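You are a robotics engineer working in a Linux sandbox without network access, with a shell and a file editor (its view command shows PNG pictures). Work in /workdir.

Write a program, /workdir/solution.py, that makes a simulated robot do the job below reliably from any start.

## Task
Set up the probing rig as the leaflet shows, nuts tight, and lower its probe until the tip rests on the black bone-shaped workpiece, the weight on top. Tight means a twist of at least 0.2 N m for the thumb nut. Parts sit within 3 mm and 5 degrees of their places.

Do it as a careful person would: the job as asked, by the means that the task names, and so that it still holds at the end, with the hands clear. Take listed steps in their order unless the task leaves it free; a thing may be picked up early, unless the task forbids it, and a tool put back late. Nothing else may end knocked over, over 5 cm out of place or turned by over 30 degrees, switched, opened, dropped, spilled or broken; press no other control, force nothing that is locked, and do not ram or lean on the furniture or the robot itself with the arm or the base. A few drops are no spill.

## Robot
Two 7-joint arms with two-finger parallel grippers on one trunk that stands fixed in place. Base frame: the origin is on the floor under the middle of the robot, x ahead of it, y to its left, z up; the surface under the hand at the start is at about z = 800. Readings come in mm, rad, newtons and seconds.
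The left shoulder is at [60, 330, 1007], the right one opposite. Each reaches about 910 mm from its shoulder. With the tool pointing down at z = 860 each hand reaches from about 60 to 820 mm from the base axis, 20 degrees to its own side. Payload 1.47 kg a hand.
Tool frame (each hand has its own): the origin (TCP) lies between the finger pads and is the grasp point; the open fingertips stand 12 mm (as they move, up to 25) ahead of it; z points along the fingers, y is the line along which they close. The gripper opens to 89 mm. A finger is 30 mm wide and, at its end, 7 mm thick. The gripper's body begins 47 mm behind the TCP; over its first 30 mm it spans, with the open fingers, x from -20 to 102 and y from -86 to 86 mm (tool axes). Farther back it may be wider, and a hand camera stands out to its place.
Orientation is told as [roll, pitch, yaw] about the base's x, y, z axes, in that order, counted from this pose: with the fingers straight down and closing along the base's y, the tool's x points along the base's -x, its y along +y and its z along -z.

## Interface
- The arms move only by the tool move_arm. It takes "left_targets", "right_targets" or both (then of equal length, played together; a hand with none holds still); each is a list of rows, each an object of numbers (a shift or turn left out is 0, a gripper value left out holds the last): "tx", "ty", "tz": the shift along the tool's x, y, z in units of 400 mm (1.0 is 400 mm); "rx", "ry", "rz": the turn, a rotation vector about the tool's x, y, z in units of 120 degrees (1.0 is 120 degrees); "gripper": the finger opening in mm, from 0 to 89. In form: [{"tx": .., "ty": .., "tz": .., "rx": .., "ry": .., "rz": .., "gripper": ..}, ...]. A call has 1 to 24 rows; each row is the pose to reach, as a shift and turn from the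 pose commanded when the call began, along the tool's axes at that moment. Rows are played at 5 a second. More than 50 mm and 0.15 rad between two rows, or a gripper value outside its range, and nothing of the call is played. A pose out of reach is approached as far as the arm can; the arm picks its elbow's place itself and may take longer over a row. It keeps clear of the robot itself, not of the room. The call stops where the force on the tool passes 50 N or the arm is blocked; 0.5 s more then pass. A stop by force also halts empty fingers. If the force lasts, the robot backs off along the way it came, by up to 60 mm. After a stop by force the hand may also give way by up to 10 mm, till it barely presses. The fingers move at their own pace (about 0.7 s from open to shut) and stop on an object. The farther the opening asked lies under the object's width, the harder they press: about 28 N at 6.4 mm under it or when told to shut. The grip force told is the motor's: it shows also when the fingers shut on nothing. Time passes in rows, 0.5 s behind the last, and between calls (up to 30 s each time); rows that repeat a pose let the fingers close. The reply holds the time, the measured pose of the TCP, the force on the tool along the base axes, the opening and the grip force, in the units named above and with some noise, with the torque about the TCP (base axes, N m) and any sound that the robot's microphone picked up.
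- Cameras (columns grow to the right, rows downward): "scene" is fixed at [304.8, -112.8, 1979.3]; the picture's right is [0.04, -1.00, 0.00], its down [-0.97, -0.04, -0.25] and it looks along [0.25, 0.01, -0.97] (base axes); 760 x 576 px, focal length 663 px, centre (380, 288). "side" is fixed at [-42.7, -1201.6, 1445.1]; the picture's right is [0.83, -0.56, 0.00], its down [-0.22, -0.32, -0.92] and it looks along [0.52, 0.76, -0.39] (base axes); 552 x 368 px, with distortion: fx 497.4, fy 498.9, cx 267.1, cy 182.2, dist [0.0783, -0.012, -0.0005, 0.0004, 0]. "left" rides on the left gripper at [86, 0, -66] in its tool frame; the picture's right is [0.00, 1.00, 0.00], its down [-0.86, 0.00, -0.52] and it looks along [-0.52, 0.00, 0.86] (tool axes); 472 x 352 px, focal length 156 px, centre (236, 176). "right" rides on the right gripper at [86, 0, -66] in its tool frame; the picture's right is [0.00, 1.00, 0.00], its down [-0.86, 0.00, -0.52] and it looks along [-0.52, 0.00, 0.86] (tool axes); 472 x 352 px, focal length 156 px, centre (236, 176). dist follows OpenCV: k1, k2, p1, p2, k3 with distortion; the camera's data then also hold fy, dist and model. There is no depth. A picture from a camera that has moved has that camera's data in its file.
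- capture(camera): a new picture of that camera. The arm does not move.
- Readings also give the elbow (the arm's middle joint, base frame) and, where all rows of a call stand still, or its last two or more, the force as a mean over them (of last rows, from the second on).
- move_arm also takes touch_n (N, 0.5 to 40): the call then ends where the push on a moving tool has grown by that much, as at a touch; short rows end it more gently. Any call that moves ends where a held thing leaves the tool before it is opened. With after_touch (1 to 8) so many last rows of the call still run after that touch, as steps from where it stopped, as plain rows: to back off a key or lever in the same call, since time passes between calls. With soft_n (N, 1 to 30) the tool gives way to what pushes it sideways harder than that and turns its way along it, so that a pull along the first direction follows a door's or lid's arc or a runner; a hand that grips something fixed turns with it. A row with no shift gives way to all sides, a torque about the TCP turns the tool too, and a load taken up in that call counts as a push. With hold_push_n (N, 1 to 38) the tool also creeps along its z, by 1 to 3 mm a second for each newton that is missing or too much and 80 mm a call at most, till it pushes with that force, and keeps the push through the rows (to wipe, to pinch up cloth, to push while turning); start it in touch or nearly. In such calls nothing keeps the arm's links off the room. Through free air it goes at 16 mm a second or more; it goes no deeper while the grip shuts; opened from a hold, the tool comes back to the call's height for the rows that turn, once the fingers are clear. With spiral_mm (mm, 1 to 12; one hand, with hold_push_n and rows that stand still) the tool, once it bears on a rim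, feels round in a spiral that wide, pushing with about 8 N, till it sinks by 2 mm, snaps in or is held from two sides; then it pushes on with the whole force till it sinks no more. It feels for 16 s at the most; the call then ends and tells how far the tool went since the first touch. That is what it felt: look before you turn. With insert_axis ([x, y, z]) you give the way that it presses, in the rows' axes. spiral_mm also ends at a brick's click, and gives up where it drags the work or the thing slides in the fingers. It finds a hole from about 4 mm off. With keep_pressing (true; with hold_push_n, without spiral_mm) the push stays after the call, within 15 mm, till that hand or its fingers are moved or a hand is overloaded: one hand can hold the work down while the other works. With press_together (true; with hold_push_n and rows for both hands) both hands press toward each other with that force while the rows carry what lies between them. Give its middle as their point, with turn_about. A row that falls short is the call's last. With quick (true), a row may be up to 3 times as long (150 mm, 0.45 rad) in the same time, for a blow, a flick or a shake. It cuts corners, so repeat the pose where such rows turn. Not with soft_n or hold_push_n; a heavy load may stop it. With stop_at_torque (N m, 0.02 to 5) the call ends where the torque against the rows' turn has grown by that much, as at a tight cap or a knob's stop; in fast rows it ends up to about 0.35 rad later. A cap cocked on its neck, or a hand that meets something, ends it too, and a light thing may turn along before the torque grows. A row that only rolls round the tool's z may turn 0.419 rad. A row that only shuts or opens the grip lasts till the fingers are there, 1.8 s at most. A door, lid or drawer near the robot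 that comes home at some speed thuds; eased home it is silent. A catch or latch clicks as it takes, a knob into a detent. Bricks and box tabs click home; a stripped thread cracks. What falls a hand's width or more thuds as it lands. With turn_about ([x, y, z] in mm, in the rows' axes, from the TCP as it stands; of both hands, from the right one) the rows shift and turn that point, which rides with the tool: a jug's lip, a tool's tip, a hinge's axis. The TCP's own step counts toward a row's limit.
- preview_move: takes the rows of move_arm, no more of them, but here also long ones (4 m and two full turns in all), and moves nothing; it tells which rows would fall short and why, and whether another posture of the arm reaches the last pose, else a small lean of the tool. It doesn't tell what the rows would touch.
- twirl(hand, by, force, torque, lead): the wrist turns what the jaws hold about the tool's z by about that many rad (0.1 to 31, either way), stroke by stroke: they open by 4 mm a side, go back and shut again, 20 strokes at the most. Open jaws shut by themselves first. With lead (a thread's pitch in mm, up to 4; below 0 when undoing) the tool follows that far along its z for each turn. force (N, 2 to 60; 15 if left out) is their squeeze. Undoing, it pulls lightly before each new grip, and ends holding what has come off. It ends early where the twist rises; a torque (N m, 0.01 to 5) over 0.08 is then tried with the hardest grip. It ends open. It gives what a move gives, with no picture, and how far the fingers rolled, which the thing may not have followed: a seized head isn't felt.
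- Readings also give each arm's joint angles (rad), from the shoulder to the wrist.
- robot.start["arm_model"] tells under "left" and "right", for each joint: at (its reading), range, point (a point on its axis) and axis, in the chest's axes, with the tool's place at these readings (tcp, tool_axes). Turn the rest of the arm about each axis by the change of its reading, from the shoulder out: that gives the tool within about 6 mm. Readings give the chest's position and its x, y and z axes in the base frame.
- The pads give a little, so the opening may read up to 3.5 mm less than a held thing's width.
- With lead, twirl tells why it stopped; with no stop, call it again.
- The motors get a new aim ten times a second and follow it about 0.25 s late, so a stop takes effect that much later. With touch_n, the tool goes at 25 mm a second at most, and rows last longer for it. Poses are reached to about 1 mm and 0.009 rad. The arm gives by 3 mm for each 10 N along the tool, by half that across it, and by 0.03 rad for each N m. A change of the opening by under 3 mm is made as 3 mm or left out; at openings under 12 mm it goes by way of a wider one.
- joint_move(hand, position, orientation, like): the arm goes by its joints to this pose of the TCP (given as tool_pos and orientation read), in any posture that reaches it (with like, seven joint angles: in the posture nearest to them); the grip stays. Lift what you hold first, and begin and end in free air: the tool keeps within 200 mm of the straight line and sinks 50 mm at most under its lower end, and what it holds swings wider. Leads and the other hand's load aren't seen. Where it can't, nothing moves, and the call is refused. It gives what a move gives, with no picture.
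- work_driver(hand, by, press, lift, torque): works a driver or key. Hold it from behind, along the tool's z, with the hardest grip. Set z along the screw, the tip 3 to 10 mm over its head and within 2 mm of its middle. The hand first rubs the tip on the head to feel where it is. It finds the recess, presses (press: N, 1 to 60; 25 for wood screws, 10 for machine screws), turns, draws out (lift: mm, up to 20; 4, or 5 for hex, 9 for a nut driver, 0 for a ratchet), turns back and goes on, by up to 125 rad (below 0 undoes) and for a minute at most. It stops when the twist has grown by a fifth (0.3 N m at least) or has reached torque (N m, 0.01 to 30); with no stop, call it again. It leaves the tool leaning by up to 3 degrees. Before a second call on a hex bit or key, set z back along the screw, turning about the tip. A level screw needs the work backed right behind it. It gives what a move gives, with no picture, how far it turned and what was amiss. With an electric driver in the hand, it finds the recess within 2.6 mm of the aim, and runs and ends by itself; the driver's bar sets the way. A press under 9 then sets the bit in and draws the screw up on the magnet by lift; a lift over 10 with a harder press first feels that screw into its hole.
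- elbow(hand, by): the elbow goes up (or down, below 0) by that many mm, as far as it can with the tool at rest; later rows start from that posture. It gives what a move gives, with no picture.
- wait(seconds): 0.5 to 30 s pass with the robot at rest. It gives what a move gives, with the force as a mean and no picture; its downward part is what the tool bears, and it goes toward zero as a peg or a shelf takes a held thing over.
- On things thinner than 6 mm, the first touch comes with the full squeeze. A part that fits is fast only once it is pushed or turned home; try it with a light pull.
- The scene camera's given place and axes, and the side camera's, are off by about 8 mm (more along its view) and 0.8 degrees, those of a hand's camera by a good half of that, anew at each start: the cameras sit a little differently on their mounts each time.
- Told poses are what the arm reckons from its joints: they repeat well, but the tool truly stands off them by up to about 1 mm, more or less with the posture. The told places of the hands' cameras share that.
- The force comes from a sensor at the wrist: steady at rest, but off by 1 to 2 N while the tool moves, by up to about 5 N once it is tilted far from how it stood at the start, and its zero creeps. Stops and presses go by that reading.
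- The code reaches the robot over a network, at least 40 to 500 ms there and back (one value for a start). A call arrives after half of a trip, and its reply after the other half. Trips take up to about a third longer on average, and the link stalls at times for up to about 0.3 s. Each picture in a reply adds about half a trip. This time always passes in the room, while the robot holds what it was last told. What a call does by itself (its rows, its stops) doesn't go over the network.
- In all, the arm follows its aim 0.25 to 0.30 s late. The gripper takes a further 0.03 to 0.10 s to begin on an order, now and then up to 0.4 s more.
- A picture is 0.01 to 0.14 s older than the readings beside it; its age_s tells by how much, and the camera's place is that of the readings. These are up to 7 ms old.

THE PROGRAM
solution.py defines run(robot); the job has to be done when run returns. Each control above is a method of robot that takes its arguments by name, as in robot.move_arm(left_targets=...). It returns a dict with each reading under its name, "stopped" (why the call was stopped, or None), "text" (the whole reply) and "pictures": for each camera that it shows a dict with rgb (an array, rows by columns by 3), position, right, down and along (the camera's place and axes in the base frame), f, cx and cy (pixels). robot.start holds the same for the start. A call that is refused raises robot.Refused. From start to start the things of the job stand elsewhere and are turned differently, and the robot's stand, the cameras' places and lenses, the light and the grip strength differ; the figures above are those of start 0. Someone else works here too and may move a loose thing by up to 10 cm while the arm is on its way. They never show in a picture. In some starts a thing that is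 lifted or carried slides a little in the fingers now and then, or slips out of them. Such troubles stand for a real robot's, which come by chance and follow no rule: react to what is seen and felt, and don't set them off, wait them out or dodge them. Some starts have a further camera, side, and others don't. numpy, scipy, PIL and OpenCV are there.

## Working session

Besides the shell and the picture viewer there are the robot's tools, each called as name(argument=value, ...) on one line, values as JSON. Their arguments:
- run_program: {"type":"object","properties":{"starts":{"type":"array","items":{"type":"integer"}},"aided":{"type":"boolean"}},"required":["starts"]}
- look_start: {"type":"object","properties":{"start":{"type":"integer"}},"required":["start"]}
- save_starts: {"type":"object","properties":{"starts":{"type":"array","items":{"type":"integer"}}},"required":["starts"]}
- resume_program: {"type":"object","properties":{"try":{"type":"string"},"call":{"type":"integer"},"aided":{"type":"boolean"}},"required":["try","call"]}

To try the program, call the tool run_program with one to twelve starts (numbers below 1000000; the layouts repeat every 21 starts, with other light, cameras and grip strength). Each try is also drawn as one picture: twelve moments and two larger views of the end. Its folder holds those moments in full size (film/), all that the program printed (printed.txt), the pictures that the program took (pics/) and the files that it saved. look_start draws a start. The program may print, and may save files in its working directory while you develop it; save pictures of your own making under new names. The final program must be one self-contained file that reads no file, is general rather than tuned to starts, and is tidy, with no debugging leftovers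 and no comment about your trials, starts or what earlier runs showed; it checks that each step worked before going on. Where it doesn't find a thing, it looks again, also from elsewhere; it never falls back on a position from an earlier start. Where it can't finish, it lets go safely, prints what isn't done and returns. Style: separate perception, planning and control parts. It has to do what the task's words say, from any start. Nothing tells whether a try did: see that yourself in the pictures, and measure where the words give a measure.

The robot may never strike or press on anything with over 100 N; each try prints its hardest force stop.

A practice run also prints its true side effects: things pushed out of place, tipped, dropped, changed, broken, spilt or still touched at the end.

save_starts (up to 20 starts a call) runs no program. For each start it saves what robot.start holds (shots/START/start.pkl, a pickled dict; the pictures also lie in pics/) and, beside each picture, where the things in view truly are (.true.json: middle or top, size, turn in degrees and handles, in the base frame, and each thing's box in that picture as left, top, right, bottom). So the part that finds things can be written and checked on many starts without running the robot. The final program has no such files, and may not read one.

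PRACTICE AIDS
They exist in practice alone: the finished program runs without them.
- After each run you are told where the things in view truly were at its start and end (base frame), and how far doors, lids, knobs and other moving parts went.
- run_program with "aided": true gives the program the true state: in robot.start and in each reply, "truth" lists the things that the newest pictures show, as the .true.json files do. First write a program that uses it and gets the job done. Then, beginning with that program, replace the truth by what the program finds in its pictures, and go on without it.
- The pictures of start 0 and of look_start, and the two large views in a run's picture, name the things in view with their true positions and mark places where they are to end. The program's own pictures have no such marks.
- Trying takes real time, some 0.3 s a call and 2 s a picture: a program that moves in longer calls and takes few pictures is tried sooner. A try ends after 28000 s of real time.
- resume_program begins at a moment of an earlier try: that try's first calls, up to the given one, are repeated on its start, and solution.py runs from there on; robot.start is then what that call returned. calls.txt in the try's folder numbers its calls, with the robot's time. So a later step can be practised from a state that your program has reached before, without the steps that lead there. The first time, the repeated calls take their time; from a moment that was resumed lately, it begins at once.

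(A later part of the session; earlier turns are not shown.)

```bash
cd /workdir && cat src/c_perception.py
```

```text
# ======================================================================================================================
# Perception
# ======================================================================================================================

DIRECTIONS = 8


def told_camera(picture):
    return pose(picture["position"], rotation_from_axes([picture["right"], picture["down"], picture["along"]]))


class View:
    """A picture with its camera, its edge and colour maps, and the place of the hand that took it."""

    def __init__(self, picture, told, correction=np.eye(4), tool=None, opening=None):
        self.told = told
        self.focal, self.centre = float(picture["f"]), np.array([picture["cx"] - 0.5, picture["cy"] - 0.5])
        self.tool, self.opening = tool, opening
        self.image = cv2.GaussianBlur(np.float32(picture["rgb"]), (0, 0), 0.7)
        self.rows, self.columns = self.image.shape[:2]
        self.correct(correction)
        self._find_tones()
        self._find_edges(np.float32(picture["rgb"]))

    def correct(self, correction):
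        """Takes the camera's true seat on its mount into account."""
        self.camera = self.told @ correction
        self.eye = self.camera[:3, 3]
        self.to_camera = inverse(self.camera)
        self.depth = self.hand_depth = np.full((self.rows, self.columns), np.inf, np.float32)
        if self.tool is not None:
            boxes = finger_boxes(self.opening) + housing_boxes(self.opening)[:3]
            for box in boxes:
                self._paint(self.depth, apply(self.tool, lattice(*box)), 0.0)
            self.depth = self.hand_depth = cv2.erode(self.depth, np.ones((3, 3)))

    def project(self, points):
        local = apply(self.to_camera, points)
        return local[..., :2] * self.focal / np.maximum(local[..., 2:], 5.0) + self.centre, local[..., 2]

    def hide_behind(self, parts, plates=()):
        """Notes at what depth known parts cover the picture, and blanks out the edges of known plates."""
        self.depth = np.full_like(self.hand_depth, np.inf)
        pieces = [piece for part in parts for piece in part.pieces()]
        pixels, depths = self.project(np.reshape([piece.mean(0) for piece in pieces], (-1, 3)))
        for index in np.argsort(-depths):
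            if depths[index] > 20.0 and np.abs(pixels[index] - self.centre).max() < self.columns:
                self._paint(self.depth, pieces[index], depths[index])
        self.depth = np.minimum(cv2.erode(self.depth, np.ones((3, 3))), self.hand_depth)
        blank = np.zeros(self.depth.shape, np.uint8)
        for plate in plates:
            pixels, depths, _, lengths, _ = outline_in(self, plate.shape, plate.pose[None], True)
            blank.ravel()[self.cells(pixels[0], depths[0])[0][lengths[0] > 0.0]] = 1
        self.depth[cv2.dilate(blank, np.ones((3, 3))) > 0] = 0.0

    def cells(self, pixels, depths, slack=6.0):
        """Flat pixel indices of projected points, and whether the points are in plain view."""
        column, row = np.rint(pixels[..., 0]).astype(np.int32), np.rint(pixels[..., 1]).astype(np.int32)
        inside = (column > 1) & (column < self.columns - 2) & (row > 1) & (row < self.rows - 2) & (depths > 20.0)
        index = (row * self.columns + column) * inside
        return index, inside & (self.depth.ravel()[index] > depths + slack)

    def _paint(self, canvas, points, value):
        pixels = np.clip(self.project(points)[0], -3000, 3000)
        cv2.fillConvexPoly(canvas, cv2.convexHull(np.int32(np.rint(pixels))), float(value))

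    def _find_tones(self):
        colours = self.image[self.hand_depth > 0][::7]
        light = colours.sum(1)
        table = np.median(colours[(light >= np.percentile(light, 65)) & (light <= np.percentile(light, 92))], 0)
        table = np.maximum(table, table[0] * np.array([1.0, 0.8, 0.65]))
        red, green, blue = np.moveaxis((self.image + 6.0) / (table + 6.0), -1, 0)
        is_red = (red > 1.55 * green) & (red > 1.4 * blue) & (red > 0.22)
        is_brass = (blue < 0.62 * green) & (green > 0.62 * red) & (red > 0.2)
        is_blue = (blue > 1.75 * red) & (blue > 0.25)
        plain = ~(is_red | is_brass | is_blue)
        self.tones = np.stack([plain & (green > 0.14), plain & (green < 0.52), is_red, is_brass, is_blue]).reshape(5, -1)

    def _find_edges(self, raw):
        smooth = cv2.GaussianBlur(raw, (0, 0), 1.0)
        crisp = smooth - 0.6 * cv2.GaussianBlur(raw, (0, 0), 3.0)
        dx, dy = (cv2.Sobel(crisp, cv2.CV_32F, *order, scale=1 / 8) for order in ((1, 0), (0, 1)))
        xx, yy, xy = (dx * dx).mean(2), (dy * dy).mean(2), (dx * dy).mean(2)
        steepness = np.sqrt(np.hypot(xx - yy, 2 * xy))
        angle = 0.5 * np.arctan2(2 * xy, xx - yy)
        self.noise = max(0.3, float(np.percentile(steepness[self.hand_depth > 0], 45)))
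        column, row = np.meshgrid(np.arange(self.columns, dtype=np.float32), np.arange(self.rows, dtype=np.float32))
        crest = np.ones(steepness.shape, bool)
        for side in (-1.0, 1.0):
            crest &= steepness >= cv2.remap(steepness, column + side * np.cos(angle), row + side * np.sin(angle),
                                            cv2.INTER_LINEAR)
        floor = 2.6 * self.noise + 0.2 * cv2.dilate(steepness, np.ones((7, 7)))
        strength = crest * steepness ** 3 / (steepness ** 3 + floor ** 3)
        narrow, wide = [], []
        for k in range(DIRECTIONS):
            aligned = np.float32(strength * np.maximum(np.cos(2 * (angle - k * np.pi / DIRECTIONS)), 0.0) ** 2)
            narrow.append(cv2.GaussianBlur(cv2.dilate(aligned, np.ones((3, 3))) * 0.7 + aligned * 0.3, (0, 0), 0.5))
            spread = cv2.GaussianBlur(cv2.dilate(aligned, np.ones((3, 3))), (0, 0), 1.3)
            wide.append(np.clip(1.3 * (spread - 0.6 * cv2.blur(spread, (17, 17))), 0.0, 1.0))
        self.distances = [cv2.distanceTransform(np.uint8(~cue).reshape(crest.shape), cv2.DIST_L1, 3, dstType=cv2.CV_8U).ravel()
                          for cue in (strength > 0.35, *self.tones[1:])]
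        self.edges = {False: np.uint8(np.array(narrow) * 255).ravel(), True: np.uint8(np.array(wide) * 255).ravel()}


def outline_in(view, shape, poses, fine):
    """A shape's marks in a view: pixels, depths, unit normals and lengths in pixels, with the marks themselves."""
    relative = np.float32(view.to_camera @ poses)
    eyes = -np.einsum("nji,nj->ni", relative[:, :3, :3], relative[:, :3, 3])
    marks = shape.marks(eyes, fine)
    spin = np.swapaxes(relative[:, :3, :3], 1, 2)
    points, tangents = marks.points @ spin + relative[:, None, :3, 3], marks.tangents @ spin
    depths = np.maximum(points[..., 2], 5.0)
    rays = points[..., :2] / depths[..., None]
    run = tangents[..., :2] - rays * tangents[..., 2:]
    stretch = np.sqrt(run[..., 0] ** 2 + run[..., 1] ** 2) + 1e-6
    normals = np.stack([-run[..., 1], run[..., 0]], -1) / stretch[..., None]
    return rays * view.focal + np.float32(view.centre), depths, normals, marks.lengths * stretch * view.focal / depths, marks


def score(shape, poses, views, wide=False):
    """How well the views bear out each pose, from 0 to 1: edges where they belong, and the right colours."""
    found, sought, right_colour, coloured = np.zeros((4, len(poses)), np.float32)
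    centres = apply(poses, shape.anchor)
    for view in views:
        pixels, depths = view.project(centres)
        margin = shape.size * view.focal / np.maximum(depths, 20.0)
        near = (depths > 20.0) & np.all(np.abs(pixels - view.centre) < view.centre + margin[:, None], axis=1)
        if view.tool is not None:
            near &= np.linalg.norm(centres - view.eye, axis=1) < 330.0 + shape.size
        chosen = np.flatnonzero(near)
        for batch in np.array_split(chosen, len(chosen) // 1500 + 1) if len(chosen) else ():
            pixels, depths, normals, lengths, marks = outline_in(view, shape, poses[batch], False)
            index, seen = view.cells(pixels, depths)
            direction = np.rint(np.arctan2(normals[..., 1], normals[..., 0]) * (DIRECTIONS / np.pi)).astype(np.int32)
            lengths = lengths * seen
            response = view.edges[wide][(direction % DIRECTIONS) * (view.rows * view.columns) + index]
            found[batch] += np.sum(lengths * response, 1) / 255
            sought[batch] += lengths.sum(1)
            if len(marks.tones):
                index, seen = view.cells(*view.project(apply(poses[batch], marks.spots)))
                weights = marks.spot_weights * seen
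                right_colour[batch] += np.sum(weights * view.tones[marks.tones, index], 1)
                coloured[batch] += weights.sum(1)
    return found / (sought + 40.0) * (0.15 + 0.85 * (right_colour + 1e-3) / (coloured + 1e-3))


def best_apart(shape, poses, scores, count, spacing, angle=0.5):
    """Indices of the best poses that differ from one another."""
    order = np.argsort(-scores)[:6000]
    centres, axes = apply(poses[order], shape.anchor), poses[order, :3, 2 if shape.round else 0]
    alive, kept = np.ones(len(order), bool), []
    while alive.any() and len(kept) < count:
        k = np.argmax(alive)
        kept.append(order[k])
        alive &= (np.linalg.norm(centres - centres[k], axis=1) > spacing) | (axes @ axes[k] < np.cos(angle))
    return np.array(kept, int)


def climb(shape, poses, views, spread, rounds=6, tries=40):
    """Improves each pose by a shrinking random search; `spread` holds the first step sizes along and about x, y, z."""
    random = np.random.default_rng(0)
    for k in range(rounds):
        steps = random.normal(size=(len(poses), tries, 6)) * spread * 0.72 ** k
        steps[:, 0] = 0.0
        trials = twisted(poses[:, None], steps, apply(poses, shape.anchor)[:, None])
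        scores = score(shape, trials.reshape(-1, 4, 4), views, wide=k < rounds // 2).reshape(len(poses), tries)
        poses = trials[np.arange(len(poses)), scores.argmax(1)]
    return poses, scores.max(1)


def match_edges(view, shape, frame, width, floor):
    """Looks for the edge (or printed line) next to each visible mark.

    Gives the marks' places, how far their pictures move along the normal for a shift of one mm, the offsets to the
    edges in pixels, the edges' strengths from 0 to 1, and the marks' lengths in pixels."""
    pixels, depths, normals, lengths, marks = outline_in(view, shape, frame[None], True)
    points = apply(frame, marks.points[0])
    keep = view.cells(pixels[0], depths[0], -4.0)[1] & (lengths[0] > 0.05) & (points[:, 2] > floor)
    pixels, depths, normals, lengths = (array[0][keep] for array in (pixels, depths, normals, lengths))
    if len(pixels) < 4:
        return None
    reach = np.ceil(2.5 * width) + 3.0
    offsets = np.arange(-reach, reach + 0.1, 0.5)
    profile = 0.0
    for aside in (-1.0, 0.0, 1.0):
        path = pixels[:, None] + normals[:, None] * offsets[:, None] + aside * normals[:, None, ::-1] * [-1, 1]
        profile += cv2.remap(view.image, np.float32(path), None, cv2.INTER_LINEAR, borderMode=cv2.BORDER_REPLICATE) / 3
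    if shape.printed:
        grey = profile.mean(2)
        signal, offsets = np.maximum(grey[:, 4:-4] - np.maximum(grey[:, :-8], grey[:, 8:]), 0.0) / 4, offsets[4:-4]
        peaks = grey[:, 4:-4]
    else:
        signal, offsets = np.sqrt(np.mean((profile[:, 3:] - profile[:, :-3]) ** 2, 2)) / 1.5, offsets[:-3] + 0.75
        peaks = signal
    floor = 4.5 * view.noise + 0.25 * signal.max(1, keepdims=True)
    strength = (signal ** 3 / (signal ** 3 + floor ** 3))[:, 1:-1]
    before, here, after = peaks[:, :-2], peaks[:, 1:-1], peaks[:, 2:]
    strength *= (here >= before) & (here > after)
    places = offsets[1:-1] + np.clip(0.25 * (before - after) / np.minimum(before + after - 2 * here, -1e-6), -0.3, 0.3)
    choice = np.argmax(strength * np.exp(-0.5 * (places / width) ** 2), 1)
    rows = np.arange(len(pixels))
    slope = np.c_[normals * view.focal, -np.sum(normals * (pixels - view.centre), 1)] / depths[:, None]
    return points[keep], slope @ view.camera[:3, :3].T, places[rows, choice], strength[rows, choice], lengths


@dataclass
class Fit:
    pose: np.ndarray
    support: float
    seen: float
    information: np.ndarray


def fit(shape, frame, views, spread, widths=(2.5, 2.0, 1.5, 1.2, 1.0, 0.8, 0.8), play=0.6, axes=np.eye(3),
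        floor=0.0, extras=()):
    """Draws a pose onto the edges in the views.

    `spread` is how far the pose may be off along and about `axes`, and `play` how far each camera may be off. Edges
    below `floor` are left out; `extras` are parts that are fixed in the same frame."""
    start = frame
    pivot = apply(frame, shape.anchor)
    basis = np.kron(np.eye(2), axes) * spread
    state = np.zeros(6 + 3 * len(views))
    support = seen = 0.0
    for width in widths:
        matrix, vector = np.eye(len(state)), -state.copy()
        support = seen = 0.0
        for (k, view), member in itertools.product(enumerate(views), [Part(shape, np.eye(4)), *extras]):
            own = np.r_[0:6, 6 + 3 * k:9 + 3 * k]
            matched = match_edges(view, member.shape, shifted(frame, play * state[own[6:]]) @ member.pose, width, floor)
            if matched is None:
                continue
            points, slopes, offsets, strengths, lengths = matched
            jacobian = np.c_[np.c_[slopes, np.cross(points - pivot, slopes)] @ basis, play * slopes]
            weights = strengths * np.minimum(lengths, 4.0) / (1 + (offsets / (0.7 * width)) ** 2) ** 2
            matrix[np.ix_(own, own)] += jacobian.T @ (jacobian * weights[:, None])
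            vector[own] += jacobian.T @ (weights * offsets)
            support += np.sum(lengths * strengths * np.exp(-0.5 * (offsets / 0.8) ** 2))
            seen += lengths.sum()
        state += 1.25 * np.linalg.solve(matrix, vector) if width > widths[-1] else np.linalg.solve(matrix, vector)
        frame = twisted(start, basis @ state[:6], pivot)
    covariance = basis @ np.linalg.inv(matrix)[:6, :6] @ basis.T
    return Fit(frame, support / (seen + 30.0), seen, np.linalg.inv(covariance + 1e-10 * np.eye(6)))


def leeway(across, up=1e-3, tilted=1e-5, turned=1e-5):
    """A spread for `fit`."""
    return np.array([across, across, up, tilted, tilted, turned])


def around(frame, pivot, reach, step, angles):
    """Poses shifted over the table and turned about the vertical."""
    shifts = spaced(-reach, reach, step)
    moves = lattice(shifts, shifts, [0.0], [0.0], [0.0], angles)
    return twisted(frame, moves, apply(frame, pivot))


def find_in_scene(shape, view, places, angles):
    """The best few poses of a large flat thing in the scene camera's picture."""
    poses = pose(places[:, None], about("z", angles)).reshape(-1, 4, 4)
    dark = view.tones[DARK][view.cells(*view.project(apply(poses, shape.spots[::2])))[0]].mean(1)
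    poses = poses[dark > 0.6]
    if not len(poses):
        return []
    poses = poses[best_apart(shape, poses, score(shape, poses, [view], wide=True), 8, 25.0, 0.2)]
    poses, scores = climb(shape, poses, [view], np.array([4, 4, 6, 0, 0, 3.0 / shape.size]), rounds=8)
< truncated lines 267-271 >
... in one picture, searching round a guess."""
    poses = around(guess, np.zeros(3), reach, 2.5, angles)
    poses = poses[best_apart(BASE_PRINT, poses, score(BASE_PRINT, poses, [view], wide=True), 4, 6.0, 0.1)]
    poses, scores = climb(BASE_PRINT, poses, [view], np.array([2, 2, 4, 0.01, 0.01, 0.02]), rounds=8, tries=60)
    return fit(BASE_PRINT, poses[scores.argmax()], [view], leeway(9.0, 9.0, 0.03, 0.05), play=0.0)


def find_plate(shape, views, guess, reach, turned):
    """Fits a tray or board that lies flat near a guess."""
    poses = around(guess, shape.anchor, reach, 4.0, spaced(-turned, turned, 0.025))
    poses = poses[best_apart(shape, poses, score(shape, poses, views, wide=True), 3, 8.0, 0.05)]
    fits = [fit(shape, frame, views, leeway(3.0, turned=0.02)) for frame in poses]
    return max(fits, key=lambda found: found.support).pose


def calibrate(sightings, base):
    """Finds the base and the seat of each hand camera from fits (hand, view, fit) made with the told cameras."""
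    hands = sorted({hand for hand, _, _ in sightings})
    arm_error = np.diag([0.5] * 3 + [0.002] * 3) ** 2
    whiten = [np.linalg.cholesky(np.linalg.inv(np.linalg.inv(found.information) + arm_error)).T
              for _, _, found in sightings]

    def unpack(values):
        seats = {hand: pose(values[3 + 6 * k:6 + 6 * k], turn(values[6 + 6 * k:9 + 6 * k]))
                 for k, hand in enumerate(hands)}
        return pose([values[0], values[1], base[2, 3]], about("z", values[2])), seats

    def misfit(values):
        frame, seats = unpack(values)
        rows = [values[3:] / np.tile([8.0] * 3 + [0.012] * 3, len(hands))]
        for (hand, view, found), scale in zip(sightings, whiten):
            expected = view.told @ inverse(view.told @ seats[hand]) @ frame
            shift = apply(expected, BASE_PRINT.anchor) - apply(found.pose, BASE_PRINT.anchor)
            rows.append(scale @ np.r_[shift, turn_vector(expected[:3, :3] @ found.pose[:3, :3].T)])
        return np.concatenate(rows)

    start = np.r_[base[:2, 3], heading(base), np.zeros(6 * len(hands))]
    return unpack(least_squares(misfit, start, loss="soft_l1", f_scale=2.0, x_scale="jac").x)


def resting_poses(shape, places, rotations):
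    """The shape in each rotation with its anchor over each place and its lowest point at that place's height."""
    turned = shape.anchor @ np.swapaxes(rotations, 1, 2)
    turned[:, 2] = np.min(rotations[:, 2] @ shape.skin.T, 1)
    return pose(places[:, None] - turned, rotations).reshape(-1, 4, 4)


def likely_places(shape, views, places, height):
    """The places over which most views show the shape's colour or, for bare metal, some edge."""
    points = places + (height if shape.round else shape.height + 3.0) * UP
    hits, looks = np.zeros((2, len(places)))
    for view in views:
        pixels, depths = view.project(points)
        index, seen = view.cells(pixels, depths)
        seen &= np.linalg.norm(points - view.eye, axis=1) < 330.0
        bare = shape.radius * view.focal / np.maximum(depths, 20.0) if shape.cue in (METAL, BLUE) else 0.0
        hits += seen * (view.distances[shape.cue][index] <= np.maximum(6.0, 1.3 * bare + 1.0))
        looks += seen
    return places[hits > 0.55 * looks + 0.3]


def overlap(first, second):
    """Whether two parts would take up the same room."""
    if np.linalg.norm(first.centre - second.centre) > 2.0 * (first.shape.size + second.shape.size):
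        return False
    return any(np.any(one.shape.contains(apply(inverse(one.pose) @ other.pose, other.shape.core)))
               for one, other in ((first, second), (second, first)))


def grounded(shape, poses, ground):
    """Which poses rest on or near the ground without lying inside it."""
    return (ground.headroom(apply(poses, shape.core), 0.0) > -1.0) & (ground.headroom(apply(poses, shape.skin), 0.0) < 14.0)


def settled(shape, frame, ground):
    """The pose set down on the level surface that it all but stands or lies on, or the pose as it is."""
    slack = 0.09 if shape.size < 30.0 else 0.035
    flat = unit(frame[:3, 2] * [1.0, 1.0, 0.0])
    for axis in (UP, -UP, flat) if shape in (DOWEL, COLUMN, BUSH) else (UP, -UP):
        if frame[:3, 2] @ axis > np.cos(slack):
            frame = aligned(frame, axis, shape.anchor)
    skin = apply(frame, shape.skin)
    drop = np.min(skin[:, 2] - ground.height(skin))
    return raised(frame, -drop) if -4.5 < drop < 2.5 else frame


def refit_resting(shape, frame, views, ground, across=1.5):
    """Refits a part that rests on the ground, keeping it there."""
    frame = settled(shape, frame, ground)
    wobble = 1e-3 if tilt(frame) < 1e-3 else 0.5 / shape.size
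    found = fit(shape, frame, views, leeway(across, 0.3, wobble, min(0.1, across / shape.size)))
    found.pose = settled(shape, found.pose, ground)
    return found


def slide_along(shape, frame, views):
    """The best of the poses along the shape's long axis."""
    poses = frame @ pose(np.outer(np.arange(-12.0, 12.1, 1.5), UP if shape.round else [1.0, 0.0, 0.0]))
    return poses[np.argmax(score(shape, poses, views))]


def refine(shape, frame, views):
    wobble = min(0.15, 3.0 / shape.size)
    return fit(shape, frame, views, leeway(3.0, 3.0, wobble, wobble))


def attitudes(shape):
    """Sets of rotations in which a part may be found, the likeliest set first."""
    def all_round(count, lean_axis, leans):
        count //= 1 + (shape.reversible and leans[0] != 1.0)
        span = np.pi if shape.reversible and leans[0] != 1.0 else 2 * np.pi
        return np.vstack([about("z", np.arange(count) * span / count) @ about(lean_axis, lean) for lean in leans])

    if not shape.round:
        return [all_round(120 if shape is BRIDGE else 48, "x", leans) for leans in ([0.0], [-0.6, 0.6], [-1.57, 1.57])]
    lying = all_round(60 if shape is PROBE else 36 if shape is COLUMN else 24, "y", [np.pi / 2])
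    if shape is PROBE:
        return [np.eye(3)[None], lying]
    return [np.eye(3)[None], lying, all_round(16, "y", [1.0])] + [about("x", [np.pi])] * (shape in (BUSH, NUT))


def find_candidates(shape, views, ground, places, rotations, count):
    """Candidates for a part that rests at one of the places in about one of the rotations."""
    height = np.median(apply(resting_poses(shape, np.zeros((1, 3)), rotations), shape.anchor)[:, 2])
    poses = resting_poses(shape, likely_places(shape, views, places, height), rotations)
    poses = poses[ground.headroom(apply(poses, shape.core[::3]), 0.0) > -7.0]
    if not len(poses):
        return []
    starts = 10 + 4 * count if len(rotations) == 1 or not shape.round else 50
    poses = poses[best_apart(shape, poses, score(shape, poses, views, wide=True), starts, 9.0)]
    poses, scores = climb(shape, poses, views, np.array([2.0] * 3 + [min(0.15, 4.0 / shape.size)] * 3))
    scores *= grounded(shape, poses, ground)
    fits = [refit_resting(shape, refine(shape, slide_along(shape, poses[k], views), views).pose, views, ground)
            for k in best_apart(shape, poses, scores, count + 3, 12.0)]
    poses = np.array([found.pose for found in fits])
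    scores = score(shape, poses, views) * grounded(shape, poses, ground)
    return [Part(shape, found.pose, float(np.sqrt(found.support * value))) for found, value in zip(fits, scores)]


class World:
    """What is known of the bench, the base and the parts."""

    SURE, LIKELY = 0.52, 0.36

    def __init__(self, scene):
        """Starts from the scene camera's picture, which shows the bench and the base roughly."""
        places = lattice(np.arange(450.0, 850.0, 6.0), np.arange(-250.0, 250.0, 6.0), [TABLE_LEVEL])
        self.bench = self._best(find_in_scene(BENCH, scene, places, np.radians(np.arange(-9.0, 9.1, 1.5))), "bench")
        self.bench[2, 3] = TABLE_LEVEL
        places = apply(self.bench, lattice(np.arange(-280.0, 60.0, 6.0), np.arange(-200.0, 200.0, 6.0), [0.0]))
        self.base = self._best(find_in_scene(BASE, scene, places, np.radians(np.arange(0.0, 180.0, 3.0))), "base")
        self.base[2, 3] = TABLE_LEVEL + BASE_THICKNESS
        self.trays = [self.bench @ pose([*place, 0.0]) for place in TRAY_PLACES]
        self.loose = []
        self.mounted = {stud: pose(stud.place) for stud in STUDS}
        self.unexplored = [apply(self.bench, prism(TABLE_OUTLINE, 0.0, 85.0)),
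                           apply(self.base, prism(BASE_OUTLINE, 0.0, STUD_HEIGHT)),
                           apply(self.trays[1], prism(circle(55.0, TUBE_PLACE), 0.0, TRAY_HEIGHT + PROBE.height))]

    @staticmethod
    def _best(poses, name):
        if not poses:
            raise Setback(f"the {name} was not found")
        return poses[0]

    def plates(self):
        return [Part(BOARD, self.bench), Part(PLATE, self.bench), Part(BASE, raised(self.base, -BASE_THICKNESS)),
                *(Part(TRAY, tray) for tray in self.trays)]

    def holders(self):
        return [Part(shape, tray @ pose([*place, TRAY_HEIGHT])) for tray, holders in zip(self.trays, TRAY_HOLDERS)
                for shape, place in holders]

    def things(self, without=None):
        """All that stands on the plates and the table, but for one loose part or one step's part."""
        return (self.holders() + [part for part in self.loose if part is not without]
                + [Part(step.shape, self.base @ local) for step, local in self.mounted.items() if step is not without])

    def ground(self):
        return Terrain(TABLE_LEVEL, [piece for plate in self.plates() for piece in plate.pieces()])

    def terrain(self, without=None):
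        return Terrain(TABLE_LEVEL, [piece for part in self.plates() + self.things(without) for piece in part.pieces()]
                       + [apply(self.bench, piece) for piece in BENCH_CLUTTER] + self.unexplored)

    def mask(self, views, without=None, load=None):
        """Prepares views for looking at one thing: the others hide what is behind them, and their edges do not count."""
        plates = [] if without is BASE else self.plates() + [Part(BASE_PRINT, self.base)]
        things = self.things(without)
        for view in views:
            view.hide_behind(things + ([Part(load.shape, view.tool @ load.pose)] if load else []), plates)

    def lacking(self, shape):
        """How many parts of this shape are neither mounted nor known to lie about."""
        return (sum(step.shape is shape and step not in self.mounted for step in STEPS)
                - sum(part.shape is shape for part in self.loose))

    def search(self, shape, views, points, least=LIKELY):
        """Looks for the lacking parts of one shape over these points of the table, and notes those found."""
        ground = self.ground()
        places = np.c_[points[:, :2], ground.height(points, 4.5)]
        candidates = []
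        for rotations in attitudes(shape):
            if self.lacking(shape):
                self.mask(views)
                candidates += find_candidates(shape, views, ground, places, rotations, self.lacking(shape))
                self._accept(candidates, self.SURE)
        self._accept(candidates, least)

    def _accept(self, candidates, least):
        for part in sorted(candidates, key=lambda candidate: -candidate.support):
            if (part.support >= least and self.lacking(part.shape)
                    and not any(overlap(part, other) for other in self.loose + self.things()[len(self.holders()):])):
                self.loose.append(part)

    def follow_base(self, views, load=None):
        """Refits the base, which shifts at a touch; tells whether the views bear it out."""
        self.mask(views, BASE, load)
        found = fit(BASE_PRINT, self.base, views, leeway(2.0, turned=0.015), play=0.4,
                    extras=[Part(BASE, pose(-BASE_THICKNESS * UP))])
        if found.support < 0.25:
            return False
        self.base = found.pose
        return True

    def follow_part(self, part, views):
        """Refits a loose part; tells whether the views bear it out."""
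        self.mask(views, part)
        found = refit_resting(part.shape, part.pose, views, self.ground())
        if found.support < 0.25:
            return False
        part.pose = found.pose
        return True

    def gone(self, views):
        """The loose parts that the views should show and do not."""
        self.mask(views)
        fits = {part: fit(part.shape, part.pose, views, leeway(1.0, 1.0, 0.01, 0.01), widths=(1.5, 1.0, 0.8))
                for part in self.loose if np.linalg.norm(part.centre - views[0].eye) < 220.0}
        return [part for part, found in fits.items() if found.seen > 80.0 and found.support < 0.15]

    def fit_mounted(self, step, frame, views, spread, load=None):
        self.mask(views, step, load)
        return fit(step.shape, frame, views, spread, floor=apply(self.base, step.place)[2] + step.sunk - 1.0)

    def follow_mates(self, step, views, load):
        """Refits the parts that a step's part goes onto."""
        for mate in step.mates:
            if mate not in STUDS:
                spread = leeway(0.5, 0.3, 0.02 if mate.shape is PROBE else 0.003, 0.005)
                found = self.fit_mounted(mate, self.base @ self.mounted[mate], views, spread, load)
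                self.mounted[mate] = inverse(self.base) @ found.pose

    def goal(self, step):
        """Where a step's part is to go, given how its mates really stand."""
        frame = pose(step.place)
        if step.mates:
            tops = [mate.shape.height * UP for mate in step.mates]
            planned = np.array([mate.place + top for mate, top in zip(step.mates, tops)])
            real = np.array([apply(self.mounted[mate], top) for mate, top in zip(step.mates, tops)])
            turned = np.arctan2(*(real[-1] - real[0] + [1e-3, 0.0, 0.0])[1::-1])
            frame = pose(step.place + np.mean(real - planned, 0) * [1.0, 1.0, 0.0], about("z", turned))
        return self.base @ frame


def fit_load(load, view):
    """Refits a part between the pads, where it can only have slid along them and turned about the closing axis."""
    view.hide_behind([])
    shape, across = load.shape, view.tool[:3, 1]
    down = unit(-UP + across[2] * across)
    axes = np.stack([np.cross(across, down), across, down], 1)
    moves = lattice(np.arange(-3.0, 3.1, 1.5), [0.0], np.arange(-6.0, 18.1, 0.75), [0.0], np.arange(-0.2, 0.21, 0.04), [0.0])
    pads = apply(view.tool, [0.0, 0.0, finger_reach(view.opening) - 8.0])
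    poses = twisted(view.tool @ load.pose, moves @ np.kron(np.eye(2), axes).T, pads)
    merit = score(shape, poses, [view]) * np.exp(-np.abs(moves) @ [0.05, 0, 0.008, 0, 1.5, 0] - 0.05 * moves.any(1))
    spread = np.array([0.4, 0.4, 1.5, 0.01, 0.01, 1e-4 if shape.round else 0.04])
    found = fit(shape, poses[merit.argmax()], [view], spread, widths=(1.5, 1.2, 1.0, 0.8, 0.8), play=0.0, axes=axes)
    return Part(shape, inverse(view.tool) @ found.pose, found.support)
```

```bash
cd /workdir && cat src/d_planning.py
```

```text
# ======================================================================================================================
# Planning
# ======================================================================================================================


# A price, then the room beside and under the fingers, then the room beside and under the rest of the hand.
CLEARANCES = ((3.0, 1.5, 1.2, 6.0, 4.0), (1.0, 3.0, 1.2, 9.0, 7.0), (0.4, 4.5, 1.2, 13.5, 11.0), (0.2, 6.0, 1.2, 19.5, 16.0),
              (0.0, 6.0, 3.0, 19.5, 16.0))
PICK_GAP, RELEASE_GAP = 12.0, 9.0


class Arm:
    """The kinematics of one arm, worked out for many postures at once."""

    def __init__(self, start, hand):
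        model = start["arm_model"][hand]
        chest = pose(start["chest position"], rotation_from_axes(start["chest axes"]))
        self.zero = np.array(model["at"])
        self.low, self.high = np.transpose(model["range"]) + [[0.06], [-0.06]]
        self.low[3] = 0.55
        self.points, self.axes = apply(chest, model["point"]), unit(np.array(model["axis"]) @ chest[:3, :3].T)
        self.tool = chest @ pose(model["tcp"], rotation_from_axes(model["tool_axes"]))
        self.shoulder = self.points[0]
        self.crosses = np.cross(np.eye(3), self.axes[:, None])

    def forward(self, joints):
        """The tool's poses, and a point on each joint's axis with that axis."""
        change = (joints - self.zero)[..., None, None]
        spins = np.eye(3) + np.sin(change) * self.crosses + (1 - np.cos(change)) * (self.crosses @ self.crosses)
        rotation, shift, points, axes = np.tile(np.eye(3), (len(joints), 1, 1)), 0.0, [], []
        for k in range(7):
            points.append(rotation @ self.points[k] + shift)
            axes.append(rotation @ self.axes[k])
            rotation = rotation @ spins[:, k]
            shift = points[k] - rotation @ self.points[k]
        return pose(shift, rotation) @ self.tool, np.stack(points, 1), np.stack(axes, 1)

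    def solve(self, tools, near=None):
        """Postures for the tool poses, and how awkward each is (infinite where there is none)."""
        joints = self._guess(tools) if near is None else np.tile(near, (len(tools), 1)) if near.ndim == 1 else near
        steps = 24 if near is None else 12
        for step in range(steps + 1):
            reached, points, axes = self.forward(joints)
            error = np.c_[(tools[:, :3, 3] - reached[:, :3, 3]) / 300,
                          np.cross(reached[:, :3, :3], tools[:, :3, :3], axis=1).sum(2) / 2]
            if step == steps:
                break
            effect = np.concatenate([np.cross(axes, reached[:, None, :3, 3] - points) / 300, axes], 2)
            effect[:, 2] *= 0.5
            pull = -joints * [0, 0, 1.0, 0, 0.05, 0, 0] * (near is None and step < steps - 8)
            wanted = error - np.einsum("nji,nj->ni", effect, pull)
            damping = np.eye(6) * (2e-4 + 0.02 * np.sum(error ** 2, 1))[:, None, None]
            change = pull + (effect @ np.linalg.solve(np.swapaxes(effect, 1, 2) @ effect + damping, wanted[..., None]))[..., 0]
            change[:, 2] *= 0.5
            joints = joints + change * np.minimum(1.0, 0.5 / (np.abs(change).max(1, keepdims=True) + 1e-9))
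            if near is None:
                joints[:, 6] = (joints[:, 6] + np.pi) % (2 * np.pi) - np.pi
            joints[:, :6] = np.clip(joints[:, :6], self.low[:6], self.high[:6])
        size = np.abs(joints)
        awkward = (5.0 * np.maximum(1.05 - joints[:, 3], 0.0) + 5.0 * np.maximum(joints[:, 3] - 2.75, 0.0)
                   + 0.12 * size[:, 6] + 3.0 * np.maximum(size[:, 6] - 2.5, 0.0) + 0.5 * size[:, 2]
                   + 0.4 * size[:, 4] * np.exp(-joints[:, 5] ** 2) + 3.0 * np.maximum(size[:, 4] - 2.2, 0.0))
        parallel = np.sum(reached[:, :3, :3] * tools[:, :3, :3], (1, 2)) > 2.9
        exact = parallel & (np.linalg.norm(error, axis=1) < 3e-3) & (size[:, 6] < self.high[6])
        return joints, np.where(exact, awkward, np.inf)

    def _guess(self, tools):
        outward = tools[:, :3, 3] - 200.0 * tools[:, :3, 2] - self.shoulder
        joints = np.tile([0.0, 0.2, 0.0, 1.8, 0.0, 1.0, 0.0], (len(tools), 1))
        joints[:, 0] = np.sign(self.axes[0, 2]) * np.arctan2(outward[:, 1], outward[:, 0])
        reached = self.forward(joints)[0]
        rest = np.swapaxes(swing(reached[:, :3, 2], tools[:, :3, 2]) @ reached[:, :3, :3], 1, 2) @ tools[:, :3, :3]
        joints[:, 6] = np.sign(self.axes[6] @ self.tool[:3, 2]) * heading(rest)
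        return joints

    def forearm(self, joints):
        """Points under the wrist and the forearm."""
        points = self.forward(joints)[1]
        spine = points[:, 5:6] + np.array([0.0, 0.15, 0.3, 0.5])[:, None] * (points[:, 3:4] - points[:, 5:6])
        rim = np.vstack([at_height(circle(60.0, count=8), -45.0), [[0.0, 0.0, -70.0]]])
        return (spine[:, :, None] + rim).reshape(len(joints), -1, 3)


@functools.cache
def hand_skin(opening):
    """Points on the fingers and on the rest of the hand, in the tool's frame."""
    return np.float32(box_skin(finger_boxes(opening), 6.5)), np.float32(box_skin(housing_boxes(opening), 13.0))


def crowding(terrain, tools, opening):
    """A cost for how near the hand comes to things at each pose; infinite where it would touch."""
    fingers, housing = hand_skin(round(opening))
    cost, left = np.full(len(tools), np.inf), np.arange(len(tools))
    tools = np.float32(tools)
    left = left[terrain.headroom(apply(tools, np.vstack([fingers[::9], housing[::9]])), 1.5) > 0.0]
    fingers, housing = apply(tools[left], fingers), apply(tools[left], housing)
    clear = np.arange(len(left))
    for price, finger_margin, finger_room, housing_margin, housing_room in CLEARANCES:
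        clear = clear[terrain.headroom(fingers[clear], finger_margin) > finger_room]
        clear = clear[terrain.headroom(housing[clear], housing_margin) > housing_room]
        cost[left[clear]] = price
    return cost


def travel_room(terrain, tools, opening, load=()):
    """How far the hand and its load stay above the things round them."""
    points = np.vstack([*(skin[::2] for skin in hand_skin(round(opening))), np.reshape(load, (-1, 3))])
    return terrain.headroom(apply(tools, points), 19.5)


def plan_route(arm, terrain, start, goal, opening, load=()):
    """Postures to pass through, the last being the goal, so that straight moves of the joints stay clear."""
    def clear(route):
        path = np.vstack([np.linspace(a, b, int(np.abs(b - a).max() / 0.02) + 2)
                          for a, b in itertools.pairwise([start] + route)])
        tools = arm.forward(path)[0]
        room = np.minimum(travel_room(terrain, tools, opening, load), terrain.headroom(arm.forearm(path), 19.5))
        from_ends = np.minimum(*(np.linalg.norm(tools[:, :3, 3] - tools[k, :3, 3], axis=1) for k in (0, -1)))
        return np.all(room > np.minimum(min(room[0], room[-1], 12.0) - 4.0 + 0.2 * from_ends, 35.0))

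    def lifted(joints, height):
        tool = arm.forward(joints[None])[0]
        inward = unit((arm.shoulder - tool[0, :3, 3]) * [1, 1, 0])
        postures, costs = arm.solve(shifted(tool, height * UP + np.outer([0.0, 0.4, 0.8, 1.3], height * inward)), joints)
        return [postures[np.argmax(costs < 3.0)]] if np.any(costs < 3.0) else []

    if clear([goal]):
        return [goal]
    for height in (50.0, 100.0, 170.0):
        leave, arrive = lifted(start, height), lifted(goal, height)
        for route in (leave + [goal], arrive + [goal], leave + arrive + [goal]):
            if clear(route):
                return route
    for height in (50.0, 100.0, 170.0):
        leave, arrive = lifted(start, height), lifted(goal, height)
        folded = [np.r_[joints[0], -0.4, 0.0, 1.75, joints[4:]] for joints in (start, goal)]
        for route in (leave + folded + arrive + [goal], folded + [goal]):
            if clear(route):
                return route
    return None


def plan_view(arm, terrain, target, facing, distance, lean, opening, load=()):
    """A tool pose and posture from which the hand's camera sees the target well, or None."""
    options = lattice(np.radians([0, -20, 20, -45, 45, -75, 75, -110, 110]), np.radians([0, 12, 24, 36, -10]),
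                      [0.0, 30.0, 60.0, 100.0, 150.0])
    rotations = tool_rotation(facing + options[:, 0], lean + options[:, 1])
    offsets = CAMERA_PLACE + np.outer(distance + options[:, 2], [-0.34, 0.0, 0.94])
    tools = pose(target - np.einsum("nij,nj->ni", rotations, offsets), rotations)
    free = np.flatnonzero(travel_room(terrain, tools, opening, load) > 15.0)
    if not len(free):
        return None
    joints, costs = arm.solve(tools[free])
    costs = 0.5 * costs + np.abs(options[free]) @ [1.0, 1.5, 0.015]
    costs[terrain.headroom(arm.forearm(joints), 19.5) < 20.0] = np.inf
    best = np.argmin(costs)
    return (tools[free[best]], joints[best]) if np.isfinite(costs[best]) else None


def plan_perch(arm, terrain, tool, joints, least, opening, load=()):
    """The lowest pose and posture, at least so far over a tool pose, that the arm can travel to and from."""
    options = lattice(least + np.arange(0.0, 160.0, 12.0), [0.0, 6.0, 14.0, 28.0, 50.0])
    inward = unit((arm.shoulder - tool[:3, 3]) * [1, 1, 0])
    tools = shifted(tool, np.outer(options[:, 0], UP) + np.outer(options[:, 1], inward))
    postures, costs = arm.solve(tools, joints)
    costs = 0.3 * costs + options @ [0.02, 0.1]
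    costs[travel_room(terrain, tools, opening, load) < 12.0] = np.inf
    if not np.isfinite(costs.min()):
        raise Setback("there is no room for the hand over the place")
    return tools[costs.argmin()], postures[costs.argmin()]


class Grasps:
    """The ways to hold a shape: tool poses in its frame, with pinch points, widths and costs."""

    def __init__(self, shape):
        self.shape = shape
        rows = []
        for grip in shape.grips:
            facings = [grip.angle] if shape.round else [grip.angle, grip.angle + np.pi]
            leans = np.radians(np.arange(-175.0, 181.0, 5.0))
            for lean in leans[np.abs(leans) <= grip.most_lean]:
                for tool, height, cost in self._pad_places(grip, lean):
                    rows += [(pose([*grip.place, 0.0], about("z", facing)) @ tool, [*grip.place, height], grip.width,
                              grip.price + cost) for facing in facings]
        self.tools, self.pinches, self.widths, self.costs = (np.array(column) for column in zip(*rows))

    def _pad_places(self, grip, lean):
        """Places of the pads on the grip's line, each with the height of the contact and a cost for a weak hold."""
        tip, rotation = finger_reach(grip.width), tool_rotation(0.0, lean)
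        side = 1.0 if lean >= 0.0 else -1.0
        corners = np.array([[-15.0, 0.0, tip], [15.0, 0.0, tip]]) @ rotation.T
        line = at_height(np.zeros((1, 2)), 0.0) + np.outer(np.arange(grip.low + 0.5, grip.high), UP)
        centred = np.max(side * (corners[:, 0] - (tip - 9.0) * rotation[0, 2]))
        reaches = [centred] + [reach for reach in (4.4, 9.0) if self.shape.round and reach < centred - 2.0]
        for reach in reaches:
            for level in np.arange(grip.low - 28.3, grip.high, 2.0 if grip.high - grip.low < 30.0 else 3.0):
                tool = pose([side * (reach - np.max(side * corners[:, 0])), 0.0, level - corners[:, 2].min()], rotation)
                x, _, z = apply(inverse(tool), line).T
                inset = np.clip(np.minimum(15.0 - np.abs(x), np.minimum(tip - z, z - tip + 26.0)), 0.0, 5.0)
                if inset.sum() > 11.0 and apply(inverse(tool), self.shape.skin)[:, 2].min() > -38.0:
                    height = inset @ line[:, 2] / inset.sum()
                    lever = np.linalg.norm(np.r_[grip.place, height] - self.shape.anchor)
                    yield tool, height, (20.0 + 0.4 * lever) / inset.sum() + 0.03 * abs(reach - centred)


grasps_of = functools.cache(Grasps)


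def same_poses(shape, frame):
    """The poses in which a shape takes up the same room."""
    if not shape.round:
        return frame @ pose(np.zeros(3), about("z", [0.0, np.pi][:1 + shape.reversible]))
    across = unit(np.cross(UP, frame[:3, 2]) + [0.0, 1e-4, 0.0])
    across = unit(across - (across @ frame[:3, 2]) * frame[:3, 2])
    frame = pose(frame[:3, 3], np.stack([np.cross(across, frame[:3, 2]), across, frame[:3, 2]], 1))
    if abs(frame[2, 2]) > 0.9:
        rolls = np.arange(0.0, 360.0, 15.0)
    else:
        rolls = np.add.outer([0.0, 180.0], [0.0, -5.0, 5.0, -15.0, 15.0, -30.0, 30.0]).ravel()
    poses = frame @ pose(np.zeros(3), about("z", np.radians(rolls)))
    if shape.reversible and frame[2, 2] < 0.9:
        poses = np.vstack([poses, poses @ pose(shape.height * UP, about("x", np.pi))])
    return poses


@dataclass
class Stance:
    """How the hand stands at a part: the part's pose, the tool's pose and the arm's posture."""

    part: np.ndarray
    tool: np.ndarray
    joints: np.ndarray


class Station:
    """A place where a part rests or is to go, with the cost of each grasp there for each arm.

    `lift` is how far the hand must be able to go straight up from there. `skews` are small turns (about the tool's x
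    and y, with a price) by which the hand may stand askew to the part where nothing better is in reach."""

    def __init__(self, shape, frame, arms, terrain, lift, gap, skews=((0.0, 0.0, 0.0),)):
        self.frame, self.arms, self.terrain, self.lift, self.gap = frame, arms, terrain, lift, gap
        self.grasps = grasps = grasps_of(shape)
        skews, parts = np.array(skews), same_poses(shape, frame)
        pinches = np.einsum("gij,gj->gi", inverse(grasps.tools)[:, :3], np.c_[grasps.pinches, np.ones(len(grasps.costs))])
        spins = turn(np.c_[skews[:, :2], np.zeros(len(skews))])
        askew = pose(pinches[:, None] - np.einsum("sij,gj->gsi", spins, pinches), spins)
        self.parts = np.repeat(parts, len(skews), axis=0)
        self.tools = np.float32(parts)[None, :, None] @ np.float32(grasps.tools[:, None] @ askew)[:, None]
        self.tools = self.tools.reshape(len(grasps.costs), -1, 4, 4)
        self.prices = self._first_sift() + np.tile(skews[:, 2], len(parts))
        self.floor = self.prices.min(1)
        self.costs = np.full((len(arms), len(grasps.costs)), np.nan)
        self.stances = {}

    def _first_sift(self):
        """A price for the hand's lean, or infinity where one of its outermost corners would plainly hit something."""
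        leans = np.arccos(np.clip(-self.tools[..., 2, 2], -1.0, 1.0))
        camera_low = np.maximum(-self.tools[..., 2, 0], 0.0)
        prices = np.where((leans < 1.7) & (camera_low < 0.8), 0.8 * leans + 1.5 * camera_low ** 2, np.inf)
        for width in np.unique(self.grasps.widths):
            boxes = finger_boxes(width)[::3] + housing_boxes(width + self.gap)[:6]
            corners = np.float32(np.vstack([lattice(x, y, z[1:]) for x, y, z in boxes]))
            chosen = np.isfinite(prices) & (self.grasps.widths == width)[:, None]
            prices[chosen] += np.where(self.terrain.headroom(apply(self.tools[chosen], corners), 1.5) > 1.2, 0.0, np.inf)
        return prices

    def rate(self, grasps):
        """The costs of these grasps here, for each arm."""
        fresh = grasps[np.isnan(self.costs[0, grasps])]
        self.costs[:, fresh] = np.inf
        rows, options = np.nonzero(np.isfinite(self.prices[fresh]))
        rows = fresh[rows]
        tools, prices = np.float64(self.tools[rows, options]), self.prices[rows, options]
        for width in np.unique(self.grasps.widths[rows]):
            same = self.grasps.widths[rows] == width
            prices[same] += np.maximum(*(crowding(self.terrain, tools[same], width + gap) for gap in (0.0, self.gap)))
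        for number, arm in enumerate(self.arms):
            wrists = tools[:, :3, 3] - 247.0 * tools[:, :3, 2]
            near = np.flatnonzero(np.isfinite(prices) & (np.linalg.norm(wrists - arm.shoulder, axis=1) < 730.0))
            if not len(near):
                continue
            joints, awkward = arm.solve(tools[near])
            awkward = np.maximum(awkward, arm.solve(raised(tools[near], self.lift), joints)[1])
            awkward[self.terrain.headroom(arm.forearm(joints), 19.5) < 10.0] = np.inf
            for k, posture, cost in zip(near, joints, prices[near] + 0.5 * awkward):
                if cost < self.costs[number, rows[k]]:
                    self.costs[number, rows[k]] = cost
                    self.stances[number, rows[k]] = Stance(self.parts[options[k]], tools[k], posture)
        return self.costs[:, grasps]


@dataclass
class Move:
    """One arm takes a part from one station to another in one grasp."""

    cost: float
    arm: int
    grasp: int
    source: Station
    target: Station

    @property
    def pick(self):
        return self.source.stances[self.arm, self.grasp]

    @property
    def place(self):
        return self.target.stances[self.arm, self.grasp]


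def plan_move(source, target, limit=np.inf):
    """The cheapest move between two stations that costs less than `limit`, or None."""
    grasps = source.grasps
    floor = grasps.costs + source.floor + target.floor
    order = np.argsort(floor)
    best = None
    for batch in np.array_split(order, len(order) // 24 + 1):
        batch = batch[floor[batch] + 0.3 < limit]
        if not len(batch):
            break
        batch = batch[np.isfinite(source.rate(batch).min(0))]
        costs = grasps.costs[batch] + source.rate(batch) + target.rate(batch)
        if len(batch) and costs.min() < limit:
            arm, k = np.unravel_index(costs.argmin(), costs.shape)
            limit = costs.min()
            best = Move(limit, int(arm), int(batch[k]), source, target)
    return best


def free_spots(bench, terrain, arms, near, size, count=3):
    """Roomy spots on the table, within easy reach and not far from a point."""
    points = apply(bench, lattice(np.arange(-290.0, 100.0, 15.0), np.arange(-510.0, 560.0, 15.0), [0.0]))
    rooms = np.zeros(len(points))
    for radius in np.arange(12.0, 200.0, 12.0):
        rings = points[:, None] + at_height(circle(radius, count=int(radius / 2) + 6), 0.0)
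        rooms[(rooms == radius - 12.0) & (terrain.height(rings, 7.5).max(1) <= TABLE_LEVEL + 0.5)] = radius
    arm = min(arms, key=lambda one: np.linalg.norm(one.shoulder - near))
    reach = np.linalg.norm((points - arm.shoulder)[:, :2], axis=1)
    costs = np.abs(reach - 420.0) / 100 + np.linalg.norm(points - near, axis=1) / 250 - np.minimum(rooms, size + 100.0) / 35
    costs[(rooms < size + 15.0) | (reach < 230.0)] = np.inf
    spots = []
    while len(spots) < count and np.isfinite(costs.min()):
        spots.append(points[costs.argmin()])
        costs[np.linalg.norm(points - spots[-1], axis=1) < 110.0] = np.inf
    return spots


def rest_stations(shape, spots, arms, terrain, lying):
    """Stations where a part can be stood or laid on the table."""
    if shape.round:
        count = 6 if shape.reversible else 12
        rotations = about("z", np.arange(count) * np.pi / 6) @ about("y", np.pi / 2) if lying else np.eye(3)[None]
    else:
        rotations = about("z", np.arange(4 if shape.reversible else 8) * np.pi / 4)
    if not spots or (lying and shape not in (DOWEL, COLUMN, BALL, BUSH, PROBE)) or (shape is PROBE and not lying):
        return []
    return [Station(shape, frame, arms, terrain, 40.0, RELEASE_GAP) for frame in resting_poses(shape, np.array(spots), rotations)]


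def plan_transfer(source, goal, rests):
    """The first move on the cheapest way to the goal: straight there, or by way of one or two rests on the table.

    `rests(lying)` gives the stations at which the part can be stood or laid down."""
    rest_price, dear = 3.0, 14.0
    best = plan_move(source, goal, dear)
    limit = best.cost if best else 3 * dear
    onward = {}
    for lying in (False, True):
        if limit < (rest_price + 2.5) * (1 + lying) and not (lying and not onward):
            break
        standing = dict(onward)
        for rest in rests(lying):
            first = plan_move(source, rest, min(dear, limit - rest_price - 1.0))
            if lying and first is None:
                continue
            ways = [(goal, 0.0)] + [(station, cost + rest_price) for station, cost in standing.items()]
            onward[rest] = np.inf
            for station, cost in ways:
                move = plan_move(rest, station, min(dear, onward[rest] - cost, limit - cost - rest_price))
                onward[rest] = move.cost + cost if move else onward[rest]
            if first and first.cost + rest_price + onward[rest] < limit:
                best, limit = first, first.cost + rest_price + onward[rest]
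    return best
```

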